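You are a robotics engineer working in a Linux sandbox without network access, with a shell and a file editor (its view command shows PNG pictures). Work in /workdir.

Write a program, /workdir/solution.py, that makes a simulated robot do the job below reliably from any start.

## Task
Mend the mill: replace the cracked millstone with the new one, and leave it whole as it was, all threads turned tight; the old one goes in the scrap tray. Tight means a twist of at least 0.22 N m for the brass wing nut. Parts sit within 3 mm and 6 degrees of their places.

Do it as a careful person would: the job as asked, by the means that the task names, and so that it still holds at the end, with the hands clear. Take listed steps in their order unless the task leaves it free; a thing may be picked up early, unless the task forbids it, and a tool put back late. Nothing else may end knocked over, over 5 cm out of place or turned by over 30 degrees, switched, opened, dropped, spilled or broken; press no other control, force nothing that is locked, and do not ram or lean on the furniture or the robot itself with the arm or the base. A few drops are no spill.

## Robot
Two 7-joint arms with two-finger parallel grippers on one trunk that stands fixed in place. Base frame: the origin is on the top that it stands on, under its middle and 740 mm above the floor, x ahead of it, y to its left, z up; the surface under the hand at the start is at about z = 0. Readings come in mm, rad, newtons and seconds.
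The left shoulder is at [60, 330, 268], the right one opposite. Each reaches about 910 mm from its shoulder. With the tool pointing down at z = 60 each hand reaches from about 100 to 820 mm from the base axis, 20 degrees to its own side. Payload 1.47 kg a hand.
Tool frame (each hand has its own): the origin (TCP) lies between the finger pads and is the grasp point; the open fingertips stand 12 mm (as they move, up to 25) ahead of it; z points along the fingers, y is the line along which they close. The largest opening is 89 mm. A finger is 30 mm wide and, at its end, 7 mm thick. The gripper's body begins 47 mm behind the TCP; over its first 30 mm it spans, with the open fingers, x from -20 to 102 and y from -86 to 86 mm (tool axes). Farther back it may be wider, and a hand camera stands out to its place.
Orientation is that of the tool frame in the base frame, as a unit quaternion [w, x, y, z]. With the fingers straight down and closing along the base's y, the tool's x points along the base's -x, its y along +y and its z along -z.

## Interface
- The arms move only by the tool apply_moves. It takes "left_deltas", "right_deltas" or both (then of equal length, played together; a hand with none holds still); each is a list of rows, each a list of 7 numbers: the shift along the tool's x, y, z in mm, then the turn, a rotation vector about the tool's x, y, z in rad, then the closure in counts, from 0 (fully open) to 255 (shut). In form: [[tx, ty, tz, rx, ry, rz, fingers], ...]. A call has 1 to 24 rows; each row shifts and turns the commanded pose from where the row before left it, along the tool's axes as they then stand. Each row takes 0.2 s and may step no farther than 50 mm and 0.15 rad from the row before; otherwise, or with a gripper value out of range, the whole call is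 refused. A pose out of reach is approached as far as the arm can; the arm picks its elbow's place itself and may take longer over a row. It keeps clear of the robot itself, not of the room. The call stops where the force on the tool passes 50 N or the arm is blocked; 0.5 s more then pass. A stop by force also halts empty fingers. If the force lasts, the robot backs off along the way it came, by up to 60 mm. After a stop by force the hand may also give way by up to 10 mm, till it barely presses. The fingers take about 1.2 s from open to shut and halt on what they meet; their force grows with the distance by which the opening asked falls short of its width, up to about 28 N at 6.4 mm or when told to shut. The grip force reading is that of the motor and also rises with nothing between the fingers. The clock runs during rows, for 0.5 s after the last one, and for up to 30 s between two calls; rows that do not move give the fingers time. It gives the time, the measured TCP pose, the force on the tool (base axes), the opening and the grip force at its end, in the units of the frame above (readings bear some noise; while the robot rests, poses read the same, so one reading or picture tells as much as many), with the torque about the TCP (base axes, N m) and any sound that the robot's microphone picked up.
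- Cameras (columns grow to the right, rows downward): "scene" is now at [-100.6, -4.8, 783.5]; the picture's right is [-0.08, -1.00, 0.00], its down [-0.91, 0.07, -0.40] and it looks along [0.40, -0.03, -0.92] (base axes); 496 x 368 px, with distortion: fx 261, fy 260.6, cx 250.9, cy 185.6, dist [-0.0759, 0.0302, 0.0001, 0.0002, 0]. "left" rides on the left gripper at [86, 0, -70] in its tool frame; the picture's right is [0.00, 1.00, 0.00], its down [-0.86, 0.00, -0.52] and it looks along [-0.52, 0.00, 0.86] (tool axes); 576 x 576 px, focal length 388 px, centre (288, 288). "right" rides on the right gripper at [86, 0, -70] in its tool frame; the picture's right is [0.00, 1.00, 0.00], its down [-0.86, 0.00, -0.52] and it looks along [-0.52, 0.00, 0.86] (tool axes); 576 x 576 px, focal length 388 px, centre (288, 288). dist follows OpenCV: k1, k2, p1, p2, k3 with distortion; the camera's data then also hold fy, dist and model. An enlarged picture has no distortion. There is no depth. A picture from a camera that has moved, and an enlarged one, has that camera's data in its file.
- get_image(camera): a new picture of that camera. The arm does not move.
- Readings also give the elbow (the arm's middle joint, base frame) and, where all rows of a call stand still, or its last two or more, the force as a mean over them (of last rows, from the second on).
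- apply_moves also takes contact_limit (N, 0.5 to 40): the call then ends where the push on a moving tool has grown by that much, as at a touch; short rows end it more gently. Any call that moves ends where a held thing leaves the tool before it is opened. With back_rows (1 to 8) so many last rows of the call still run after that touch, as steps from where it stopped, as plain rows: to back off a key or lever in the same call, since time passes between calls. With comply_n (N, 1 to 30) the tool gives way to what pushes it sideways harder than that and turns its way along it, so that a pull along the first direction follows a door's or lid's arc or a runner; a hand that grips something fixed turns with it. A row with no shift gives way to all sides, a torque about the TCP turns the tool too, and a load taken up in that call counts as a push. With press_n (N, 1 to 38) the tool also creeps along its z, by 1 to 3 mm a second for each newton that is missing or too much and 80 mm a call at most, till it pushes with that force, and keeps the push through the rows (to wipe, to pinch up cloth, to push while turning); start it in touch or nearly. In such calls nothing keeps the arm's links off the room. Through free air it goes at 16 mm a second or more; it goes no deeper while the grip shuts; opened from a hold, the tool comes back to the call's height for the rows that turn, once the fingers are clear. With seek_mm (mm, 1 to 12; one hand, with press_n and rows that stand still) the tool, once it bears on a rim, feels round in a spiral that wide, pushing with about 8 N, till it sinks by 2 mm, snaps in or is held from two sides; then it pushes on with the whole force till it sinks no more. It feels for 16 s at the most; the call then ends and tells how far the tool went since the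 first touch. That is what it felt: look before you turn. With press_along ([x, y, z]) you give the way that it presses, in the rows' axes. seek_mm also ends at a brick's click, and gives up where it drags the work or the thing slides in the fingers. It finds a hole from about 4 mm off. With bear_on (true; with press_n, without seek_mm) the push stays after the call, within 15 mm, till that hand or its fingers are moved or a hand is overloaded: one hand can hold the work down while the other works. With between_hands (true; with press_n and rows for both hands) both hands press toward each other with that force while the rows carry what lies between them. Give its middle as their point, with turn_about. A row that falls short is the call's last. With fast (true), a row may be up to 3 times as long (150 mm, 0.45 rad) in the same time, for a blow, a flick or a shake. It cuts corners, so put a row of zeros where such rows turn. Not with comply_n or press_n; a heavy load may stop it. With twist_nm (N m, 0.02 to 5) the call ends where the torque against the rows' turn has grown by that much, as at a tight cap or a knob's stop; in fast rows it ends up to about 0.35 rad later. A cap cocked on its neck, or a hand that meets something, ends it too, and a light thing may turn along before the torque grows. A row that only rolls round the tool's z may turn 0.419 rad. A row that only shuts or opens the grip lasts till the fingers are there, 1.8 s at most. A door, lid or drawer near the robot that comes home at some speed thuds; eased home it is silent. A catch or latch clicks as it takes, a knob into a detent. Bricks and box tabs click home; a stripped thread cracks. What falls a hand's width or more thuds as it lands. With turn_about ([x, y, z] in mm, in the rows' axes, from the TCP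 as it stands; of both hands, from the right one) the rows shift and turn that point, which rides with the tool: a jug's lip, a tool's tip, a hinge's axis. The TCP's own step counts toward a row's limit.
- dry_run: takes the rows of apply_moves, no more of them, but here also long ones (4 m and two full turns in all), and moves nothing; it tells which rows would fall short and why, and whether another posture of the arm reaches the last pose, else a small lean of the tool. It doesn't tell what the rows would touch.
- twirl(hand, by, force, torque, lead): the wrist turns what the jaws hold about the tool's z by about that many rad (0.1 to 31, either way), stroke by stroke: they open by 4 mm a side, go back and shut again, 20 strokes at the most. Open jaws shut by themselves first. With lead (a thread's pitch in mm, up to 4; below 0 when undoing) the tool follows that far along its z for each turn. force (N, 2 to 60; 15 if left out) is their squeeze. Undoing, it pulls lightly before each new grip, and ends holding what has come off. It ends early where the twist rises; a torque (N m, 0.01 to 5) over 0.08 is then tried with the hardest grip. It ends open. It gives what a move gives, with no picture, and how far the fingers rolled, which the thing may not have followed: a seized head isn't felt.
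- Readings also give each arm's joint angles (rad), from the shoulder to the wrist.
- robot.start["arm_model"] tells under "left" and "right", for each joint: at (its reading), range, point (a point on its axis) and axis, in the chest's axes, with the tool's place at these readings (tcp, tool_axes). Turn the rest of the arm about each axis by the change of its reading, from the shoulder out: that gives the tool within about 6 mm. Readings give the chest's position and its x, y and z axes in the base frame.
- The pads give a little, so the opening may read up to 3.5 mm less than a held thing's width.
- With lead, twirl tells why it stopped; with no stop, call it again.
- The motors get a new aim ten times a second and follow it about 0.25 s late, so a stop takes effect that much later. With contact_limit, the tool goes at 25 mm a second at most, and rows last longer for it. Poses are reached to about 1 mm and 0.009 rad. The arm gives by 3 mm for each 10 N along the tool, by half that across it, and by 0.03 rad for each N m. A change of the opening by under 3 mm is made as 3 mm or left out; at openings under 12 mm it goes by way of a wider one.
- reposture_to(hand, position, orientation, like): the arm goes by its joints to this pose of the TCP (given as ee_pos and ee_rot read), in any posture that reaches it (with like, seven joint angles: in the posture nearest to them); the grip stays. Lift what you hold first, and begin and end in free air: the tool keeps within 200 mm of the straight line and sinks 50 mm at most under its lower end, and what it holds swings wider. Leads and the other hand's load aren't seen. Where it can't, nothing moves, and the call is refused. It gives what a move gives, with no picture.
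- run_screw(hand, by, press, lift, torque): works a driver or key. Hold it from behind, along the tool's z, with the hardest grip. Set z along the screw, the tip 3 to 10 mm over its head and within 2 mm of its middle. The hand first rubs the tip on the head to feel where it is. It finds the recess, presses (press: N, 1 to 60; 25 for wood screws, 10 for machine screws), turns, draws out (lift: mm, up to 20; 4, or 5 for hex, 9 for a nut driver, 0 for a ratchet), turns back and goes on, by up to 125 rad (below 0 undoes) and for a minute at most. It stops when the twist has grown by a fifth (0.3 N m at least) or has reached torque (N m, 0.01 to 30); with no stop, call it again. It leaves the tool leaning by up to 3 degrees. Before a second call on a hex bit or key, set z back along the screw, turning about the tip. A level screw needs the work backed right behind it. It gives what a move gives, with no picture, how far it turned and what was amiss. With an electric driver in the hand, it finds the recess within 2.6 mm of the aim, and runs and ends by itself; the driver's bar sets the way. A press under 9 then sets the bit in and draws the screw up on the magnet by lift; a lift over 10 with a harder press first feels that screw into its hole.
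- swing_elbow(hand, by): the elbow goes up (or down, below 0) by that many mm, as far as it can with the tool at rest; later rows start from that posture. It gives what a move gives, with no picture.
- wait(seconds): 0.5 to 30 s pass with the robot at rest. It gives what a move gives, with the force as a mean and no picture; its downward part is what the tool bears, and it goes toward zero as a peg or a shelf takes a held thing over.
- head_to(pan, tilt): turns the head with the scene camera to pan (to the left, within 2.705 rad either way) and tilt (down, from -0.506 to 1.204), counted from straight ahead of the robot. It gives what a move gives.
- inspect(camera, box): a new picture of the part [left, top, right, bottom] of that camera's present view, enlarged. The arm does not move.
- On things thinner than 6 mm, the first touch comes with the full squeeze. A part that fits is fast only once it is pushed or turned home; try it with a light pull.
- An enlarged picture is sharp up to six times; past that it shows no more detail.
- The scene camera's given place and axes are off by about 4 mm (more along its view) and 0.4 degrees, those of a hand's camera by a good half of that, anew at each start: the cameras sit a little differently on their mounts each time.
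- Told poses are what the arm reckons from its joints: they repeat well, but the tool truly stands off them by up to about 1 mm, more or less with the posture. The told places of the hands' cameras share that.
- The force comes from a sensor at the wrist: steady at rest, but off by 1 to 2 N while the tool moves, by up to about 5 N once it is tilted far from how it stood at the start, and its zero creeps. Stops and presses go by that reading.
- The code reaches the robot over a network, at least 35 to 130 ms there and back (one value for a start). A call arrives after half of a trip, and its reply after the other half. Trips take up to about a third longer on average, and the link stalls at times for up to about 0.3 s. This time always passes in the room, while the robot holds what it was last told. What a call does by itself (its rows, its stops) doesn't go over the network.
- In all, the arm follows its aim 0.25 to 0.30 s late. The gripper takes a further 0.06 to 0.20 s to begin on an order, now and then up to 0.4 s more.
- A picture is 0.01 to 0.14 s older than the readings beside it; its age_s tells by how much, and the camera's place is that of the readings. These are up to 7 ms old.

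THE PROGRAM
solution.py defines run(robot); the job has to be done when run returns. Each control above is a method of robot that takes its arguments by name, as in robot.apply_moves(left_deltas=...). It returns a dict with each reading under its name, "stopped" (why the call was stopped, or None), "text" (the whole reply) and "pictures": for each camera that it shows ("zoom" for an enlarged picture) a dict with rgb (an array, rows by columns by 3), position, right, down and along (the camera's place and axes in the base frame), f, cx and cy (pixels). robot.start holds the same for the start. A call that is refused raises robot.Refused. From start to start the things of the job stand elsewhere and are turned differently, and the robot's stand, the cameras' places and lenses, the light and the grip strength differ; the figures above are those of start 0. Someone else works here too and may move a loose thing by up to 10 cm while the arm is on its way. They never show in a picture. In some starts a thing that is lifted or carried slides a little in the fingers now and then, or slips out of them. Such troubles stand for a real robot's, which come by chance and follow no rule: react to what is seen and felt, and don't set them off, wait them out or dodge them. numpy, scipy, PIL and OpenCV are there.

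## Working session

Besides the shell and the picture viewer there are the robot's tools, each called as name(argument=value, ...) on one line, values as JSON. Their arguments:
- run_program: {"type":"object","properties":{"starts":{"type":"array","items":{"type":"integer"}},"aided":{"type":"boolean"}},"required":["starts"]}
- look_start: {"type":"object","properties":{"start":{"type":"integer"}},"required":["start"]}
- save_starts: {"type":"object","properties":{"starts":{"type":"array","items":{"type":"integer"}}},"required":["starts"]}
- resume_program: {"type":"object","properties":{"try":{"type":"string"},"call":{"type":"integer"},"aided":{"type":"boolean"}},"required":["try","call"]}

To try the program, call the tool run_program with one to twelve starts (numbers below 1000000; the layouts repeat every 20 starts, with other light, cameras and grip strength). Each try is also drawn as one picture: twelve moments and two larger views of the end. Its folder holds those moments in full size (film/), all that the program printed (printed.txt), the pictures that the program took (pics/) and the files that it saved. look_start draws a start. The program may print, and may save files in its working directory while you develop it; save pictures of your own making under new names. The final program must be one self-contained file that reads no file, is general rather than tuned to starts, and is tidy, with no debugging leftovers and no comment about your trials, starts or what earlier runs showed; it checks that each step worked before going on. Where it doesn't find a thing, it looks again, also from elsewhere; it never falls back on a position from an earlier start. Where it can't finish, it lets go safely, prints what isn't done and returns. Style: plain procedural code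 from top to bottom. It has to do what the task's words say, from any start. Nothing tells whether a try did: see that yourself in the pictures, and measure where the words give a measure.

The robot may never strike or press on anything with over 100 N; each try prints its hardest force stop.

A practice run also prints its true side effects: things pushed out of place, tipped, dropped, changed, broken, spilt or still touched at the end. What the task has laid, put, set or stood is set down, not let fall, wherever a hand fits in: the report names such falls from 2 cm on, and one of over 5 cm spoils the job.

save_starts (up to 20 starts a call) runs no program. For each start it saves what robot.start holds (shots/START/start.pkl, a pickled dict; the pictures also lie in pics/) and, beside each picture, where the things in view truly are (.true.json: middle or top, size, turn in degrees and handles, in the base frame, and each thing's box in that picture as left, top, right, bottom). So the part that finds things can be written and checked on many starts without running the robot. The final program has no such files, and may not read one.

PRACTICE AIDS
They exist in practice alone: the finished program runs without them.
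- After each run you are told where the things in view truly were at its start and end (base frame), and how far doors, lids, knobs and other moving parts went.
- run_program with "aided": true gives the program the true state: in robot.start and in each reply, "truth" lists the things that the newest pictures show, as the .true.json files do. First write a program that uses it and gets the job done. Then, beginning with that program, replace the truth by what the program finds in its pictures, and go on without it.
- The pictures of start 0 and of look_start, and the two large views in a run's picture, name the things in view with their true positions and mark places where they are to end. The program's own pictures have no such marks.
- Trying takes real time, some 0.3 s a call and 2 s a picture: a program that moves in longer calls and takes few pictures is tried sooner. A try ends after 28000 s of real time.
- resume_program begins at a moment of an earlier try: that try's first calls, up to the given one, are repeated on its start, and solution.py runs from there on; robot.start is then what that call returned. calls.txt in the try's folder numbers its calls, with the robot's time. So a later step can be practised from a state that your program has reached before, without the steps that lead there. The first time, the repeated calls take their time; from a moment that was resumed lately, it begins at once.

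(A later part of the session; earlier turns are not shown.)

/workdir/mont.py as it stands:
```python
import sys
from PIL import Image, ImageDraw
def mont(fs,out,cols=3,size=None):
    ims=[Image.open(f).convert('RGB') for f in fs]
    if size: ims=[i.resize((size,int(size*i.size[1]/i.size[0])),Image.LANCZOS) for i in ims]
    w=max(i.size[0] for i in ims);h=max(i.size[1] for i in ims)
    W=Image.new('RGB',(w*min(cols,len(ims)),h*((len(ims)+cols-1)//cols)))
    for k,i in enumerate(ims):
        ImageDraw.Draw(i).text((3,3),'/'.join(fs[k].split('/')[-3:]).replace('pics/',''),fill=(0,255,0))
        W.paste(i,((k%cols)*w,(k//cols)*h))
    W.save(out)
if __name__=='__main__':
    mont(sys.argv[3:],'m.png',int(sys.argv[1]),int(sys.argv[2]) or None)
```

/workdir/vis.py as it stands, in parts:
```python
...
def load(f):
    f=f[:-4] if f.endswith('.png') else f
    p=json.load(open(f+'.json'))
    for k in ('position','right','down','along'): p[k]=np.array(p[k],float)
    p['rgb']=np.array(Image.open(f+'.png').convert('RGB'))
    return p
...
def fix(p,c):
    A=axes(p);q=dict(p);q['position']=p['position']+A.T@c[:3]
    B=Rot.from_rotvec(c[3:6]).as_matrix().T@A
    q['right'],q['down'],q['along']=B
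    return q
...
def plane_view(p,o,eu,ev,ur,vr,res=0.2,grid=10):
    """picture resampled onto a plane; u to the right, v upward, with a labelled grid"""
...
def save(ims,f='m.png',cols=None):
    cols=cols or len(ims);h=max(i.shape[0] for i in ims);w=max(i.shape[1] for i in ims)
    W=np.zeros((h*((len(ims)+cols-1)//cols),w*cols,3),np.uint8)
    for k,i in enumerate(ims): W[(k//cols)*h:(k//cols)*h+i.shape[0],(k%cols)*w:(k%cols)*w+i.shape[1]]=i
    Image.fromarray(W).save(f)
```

View /workdir/m1.png

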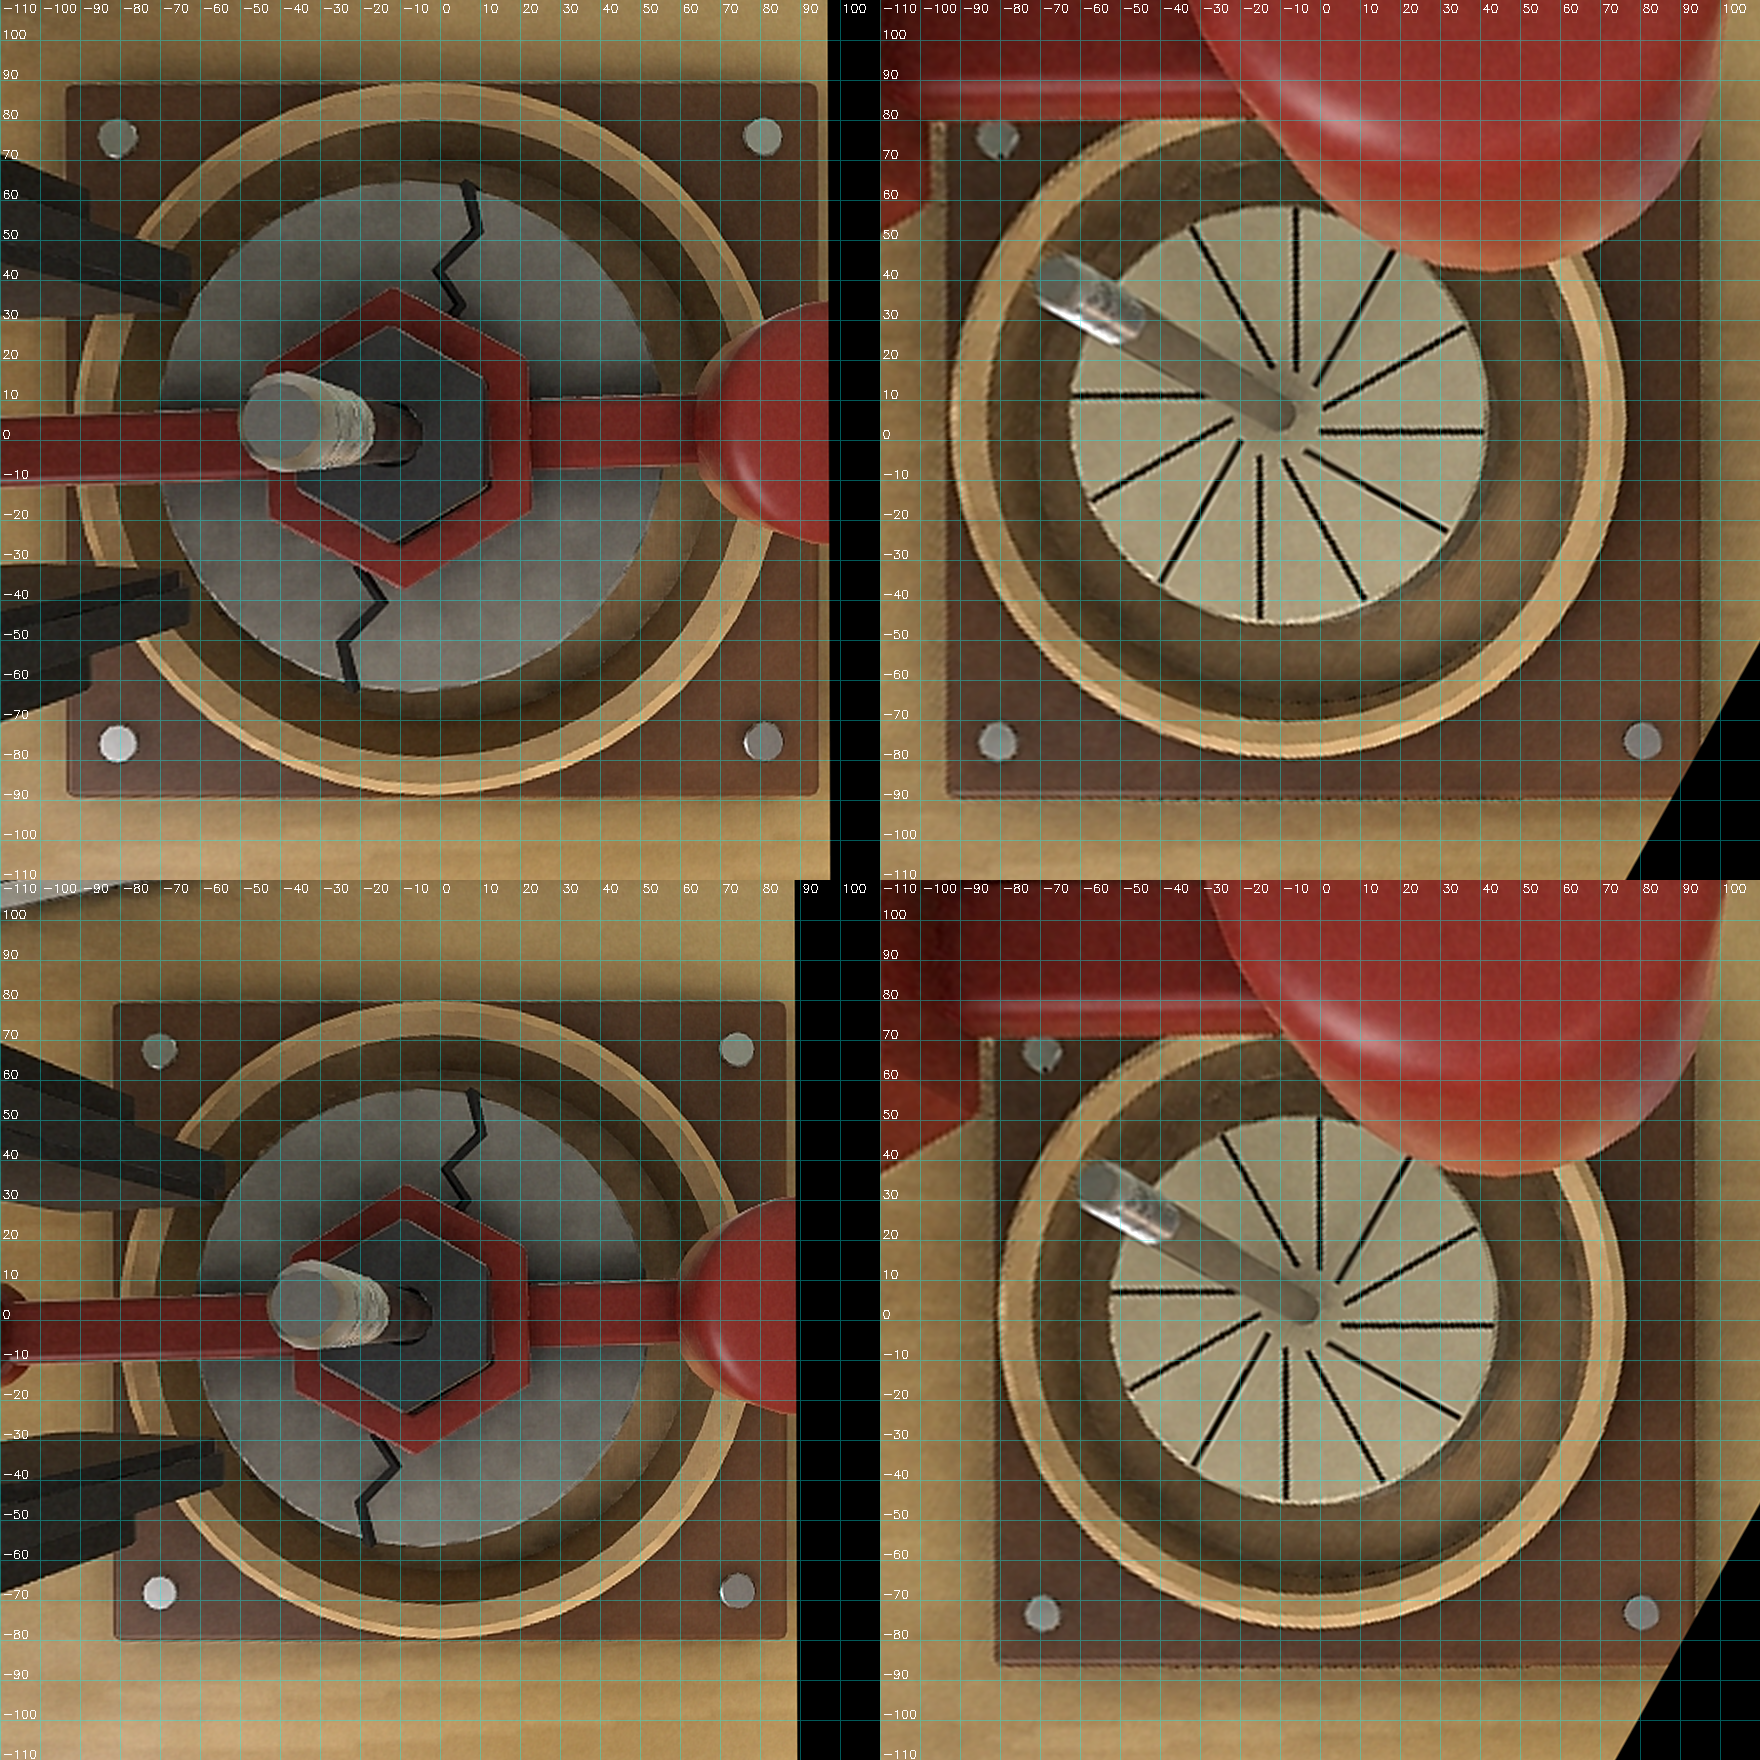

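View /workdir/m.png

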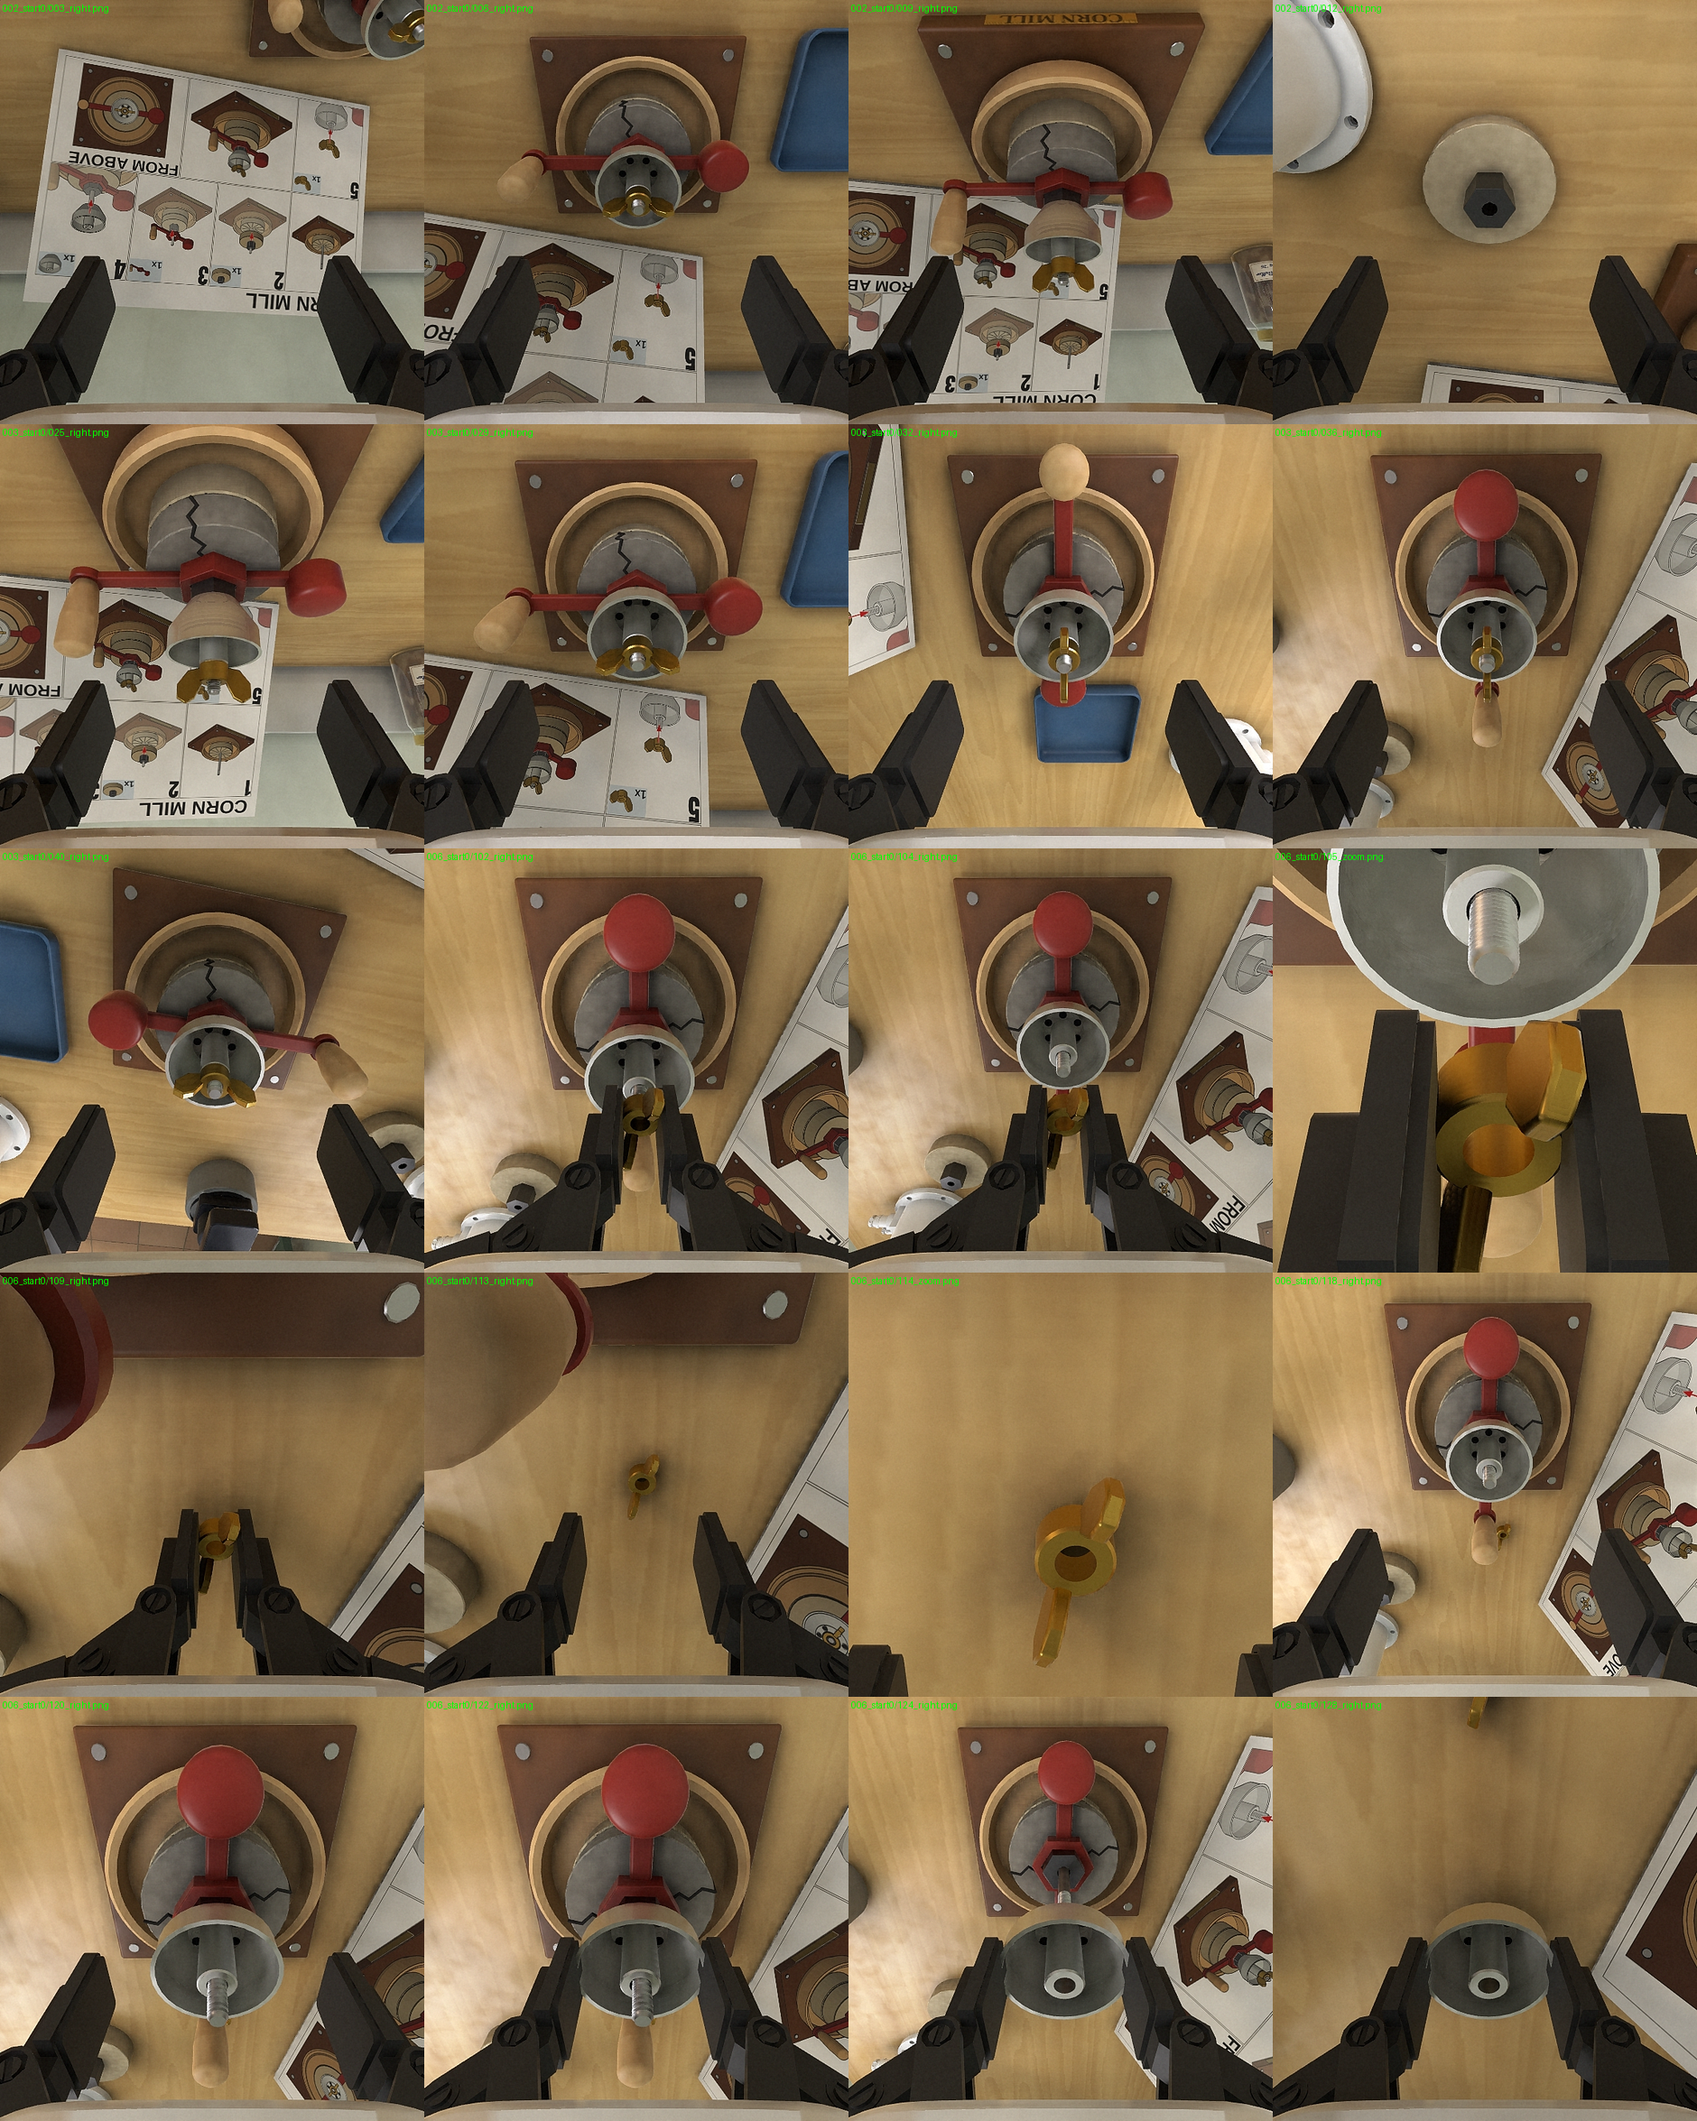

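```bash
cd /workdir; cat > t5.py <<'E'
from vis import *
import glob,pickle
c=np.load('cal0.npy');L=lambda f:fix(load('runs/'+f),c)
o=[279.3,58.1]
save([plane_view(L('003_start0/pics/026_zoom'),o+[0],[0,1,0],[0,0,1],(-40,40),(90,150),0.1,5),
plane_view(L('006_start0/pics/144_zoom'),o+[0],[0,1,0],[0,0,1],(-40,40),(110,170),0.1,5),
plane_view(L('003_start0/pics/032_right'),o+[88],[0,1,0],[1,0,0],(-110,10),(-30,30),0.15,5),
plane_view(L('007_start0/pics/152_right'),o+[88],[0,1,0],[1,0,0],(-110,10),(-30,30),0.15,5),
],cols=2)
for s in range(20):
    t=json.load(open(glob.glob(f'shots/{s}/pics/*scene.true.json')[0]))['things']
    d={x['name']:x for x in t if 'centre' in x}
    st=pickle.load(open(f'shots/{s}/start.pkl','rb'))
    print(s,*[d[k]['centre'] if k in d else None for k in ('mill hopper','new millstone','corn mill leaflet')],d.get('corn mill leaflet',{}).get('yaw'),st['left_ee_pos'],st['right_ee_pos'],st['head pan, tilt'])
E
python t5.py; cp m.png m1.png; python mont.py 5 380 $(for i in $(seq 0 19); do ls shots/$i/pics/*scene.png; done)
```

```text
0 [280.0, 60.0, 124.0] [130.0, -194.0, 24.0] [500.0, -77.0, 133.0] -101.0 [336.0, 201.3, 356.8] [316.8, -47.0, 417.4] [-0.08, 1.157]
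1 [330.0, 10.0, 124.0] [217.0, -197.0, 24.0] [560.0, -304.0, 133.0] -82.0 [362.8, 146.2, 372.7] [376.9, -108.2, 444.5] [0.072, 1.103]
2 [330.0, -40.0, 124.0] [331.0, -303.0, 24.0] [577.0, -253.0, 133.0] -100.0 [385.8, 68.3, 344.9] [325.4, -217.4, 358.1] [-0.063, 1.054]
3 [330.0, 60.0, 124.0] [435.0, -110.0, 24.0] [637.0, -221.0, 133.0] -91.0 [326.7, 216.9, 401.9] [377.2, -105.4, 371.8] [0.309, 1.047]
4 [330.0, 60.0, 124.0] [120.0, -153.0, 24.0] [629.0, -147.0, 133.0] -90.0 [341.3, 190.8, 385.7] [459.5, -55.7, 348.5] [0.225, 1.201]
5 [330.0, -90.0, 124.0] [296.0, -345.0, 24.0] [562.0, -402.0, 133.0] -100.0 [317.6, 45.1, 411.7] [324.0, -331.1, 370.7] [-0.243, 1.068]
6 [230.0, -90.0, 124.0] [60.0, -151.0, 24.0] [448.0, -326.0, 133.0] -88.0 [319.4, 27.0, 399.1] [295.9, -257.2, 427.6] [-0.274, 1.211]
7 [330.0, 10.0, 124.0] [345.0, -196.0, 24.0] [610.0, -275.0, 133.0] -105.0 [408.9, 216.7, 364.5] [359.5, -155.9, 397.7] [0.173, 1.049]
8 [280.0, 60.0, 124.0] [217.0, -140.0, 24.0] [524.0, -51.0, 133.0] -79.0 [376.5, 269.3, 361.5] [462.0, -32.5, 361.9] [0.297, 1.164]
9 [330.0, 10.0, 124.0] [81.0, -127.0, 24.0] [644.0, -275.0, 133.0] -92.0 [416.9, 200.9, 416.4] [372.7, -120.8, 366.8] [0.199, 1.192]
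10 [280.0, 110.0, 124.0] [302.0, -66.0, 24.0] [492.0, -144.0, 133.0] -98.0 [224.3, 694.8, 420.3] [391.5, -7.7, 426.6] [0.286, 1.094]
11 [280.0, 110.0, 124.0] [391.0, -77.0, 24.0] [617.0, -26.0, 133.0] -90.0 [392.7, 439.3, 401.1] [391.3, -0.5, 391.4] [0.344, 1.075]
12 [280.0, 10.0, 124.0] [156.0, -191.0, 24.0] [570.0, -246.0, 133.0] -96.0 [416.4, 202.9, 346.9] [367.9, -134.5, 388.1] [0.143, 1.094]
13 [330.0, -40.0, 124.0] [190.0, -270.0, 24.0] [536.0, -301.0, 133.0] -103.0 [372.2, 121.2, 381.5] [374.1, -271.7, 350.0] [-0.105, 1.094]
14 [330.0, 10.0, 124.0] [142.0, -87.0, 24.0] [587.0, -232.0, 133.0] -101.0 [336.9, 198.7, 367.5] [379.1, -98.0, 373.2] [0.075, 1.134]
15 [230.0, -40.0, 124.0] [210.0, -203.0, 24.0] [506.0, -194.0, 133.0] -107.0 [373.6, 117.6, 402.2] [329.4, -212.1, 412.5] [-0.23, 1.196]
16 [280.0, 10.0, 124.0] [256.0, -226.0, 24.0] [551.0, -235.0, 133.0] -108.0 [370.4, 127.8, 440.4] [347.6, -180.2, 429.8] [-0.012, 1.105]
17 [280.0, 60.0, 124.0] [341.0, -200.0, 24.0] [532.0, -239.0, 133.0] -90.0 [341.0, 192.9, 342.7] [371.6, -126.3, 413.1] [0.157, 1.04]
18 [280.0, -40.0, 124.0] [162.0, -253.0, 24.0] [572.0, -250.0, 133.0] -87.0 [380.7, 90.0, 428.7] [323.3, -221.4, 399.1] [-0.209, 1.133]
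19 [280.0, -40.0, 124.0] [365.0, -197.0, 24.0] [570.0, -334.0, 133.0] -84.0 [379.5, 95.3, 436.5] [336.9, -199.7, 383.5] [-0.077, 1.094]
```

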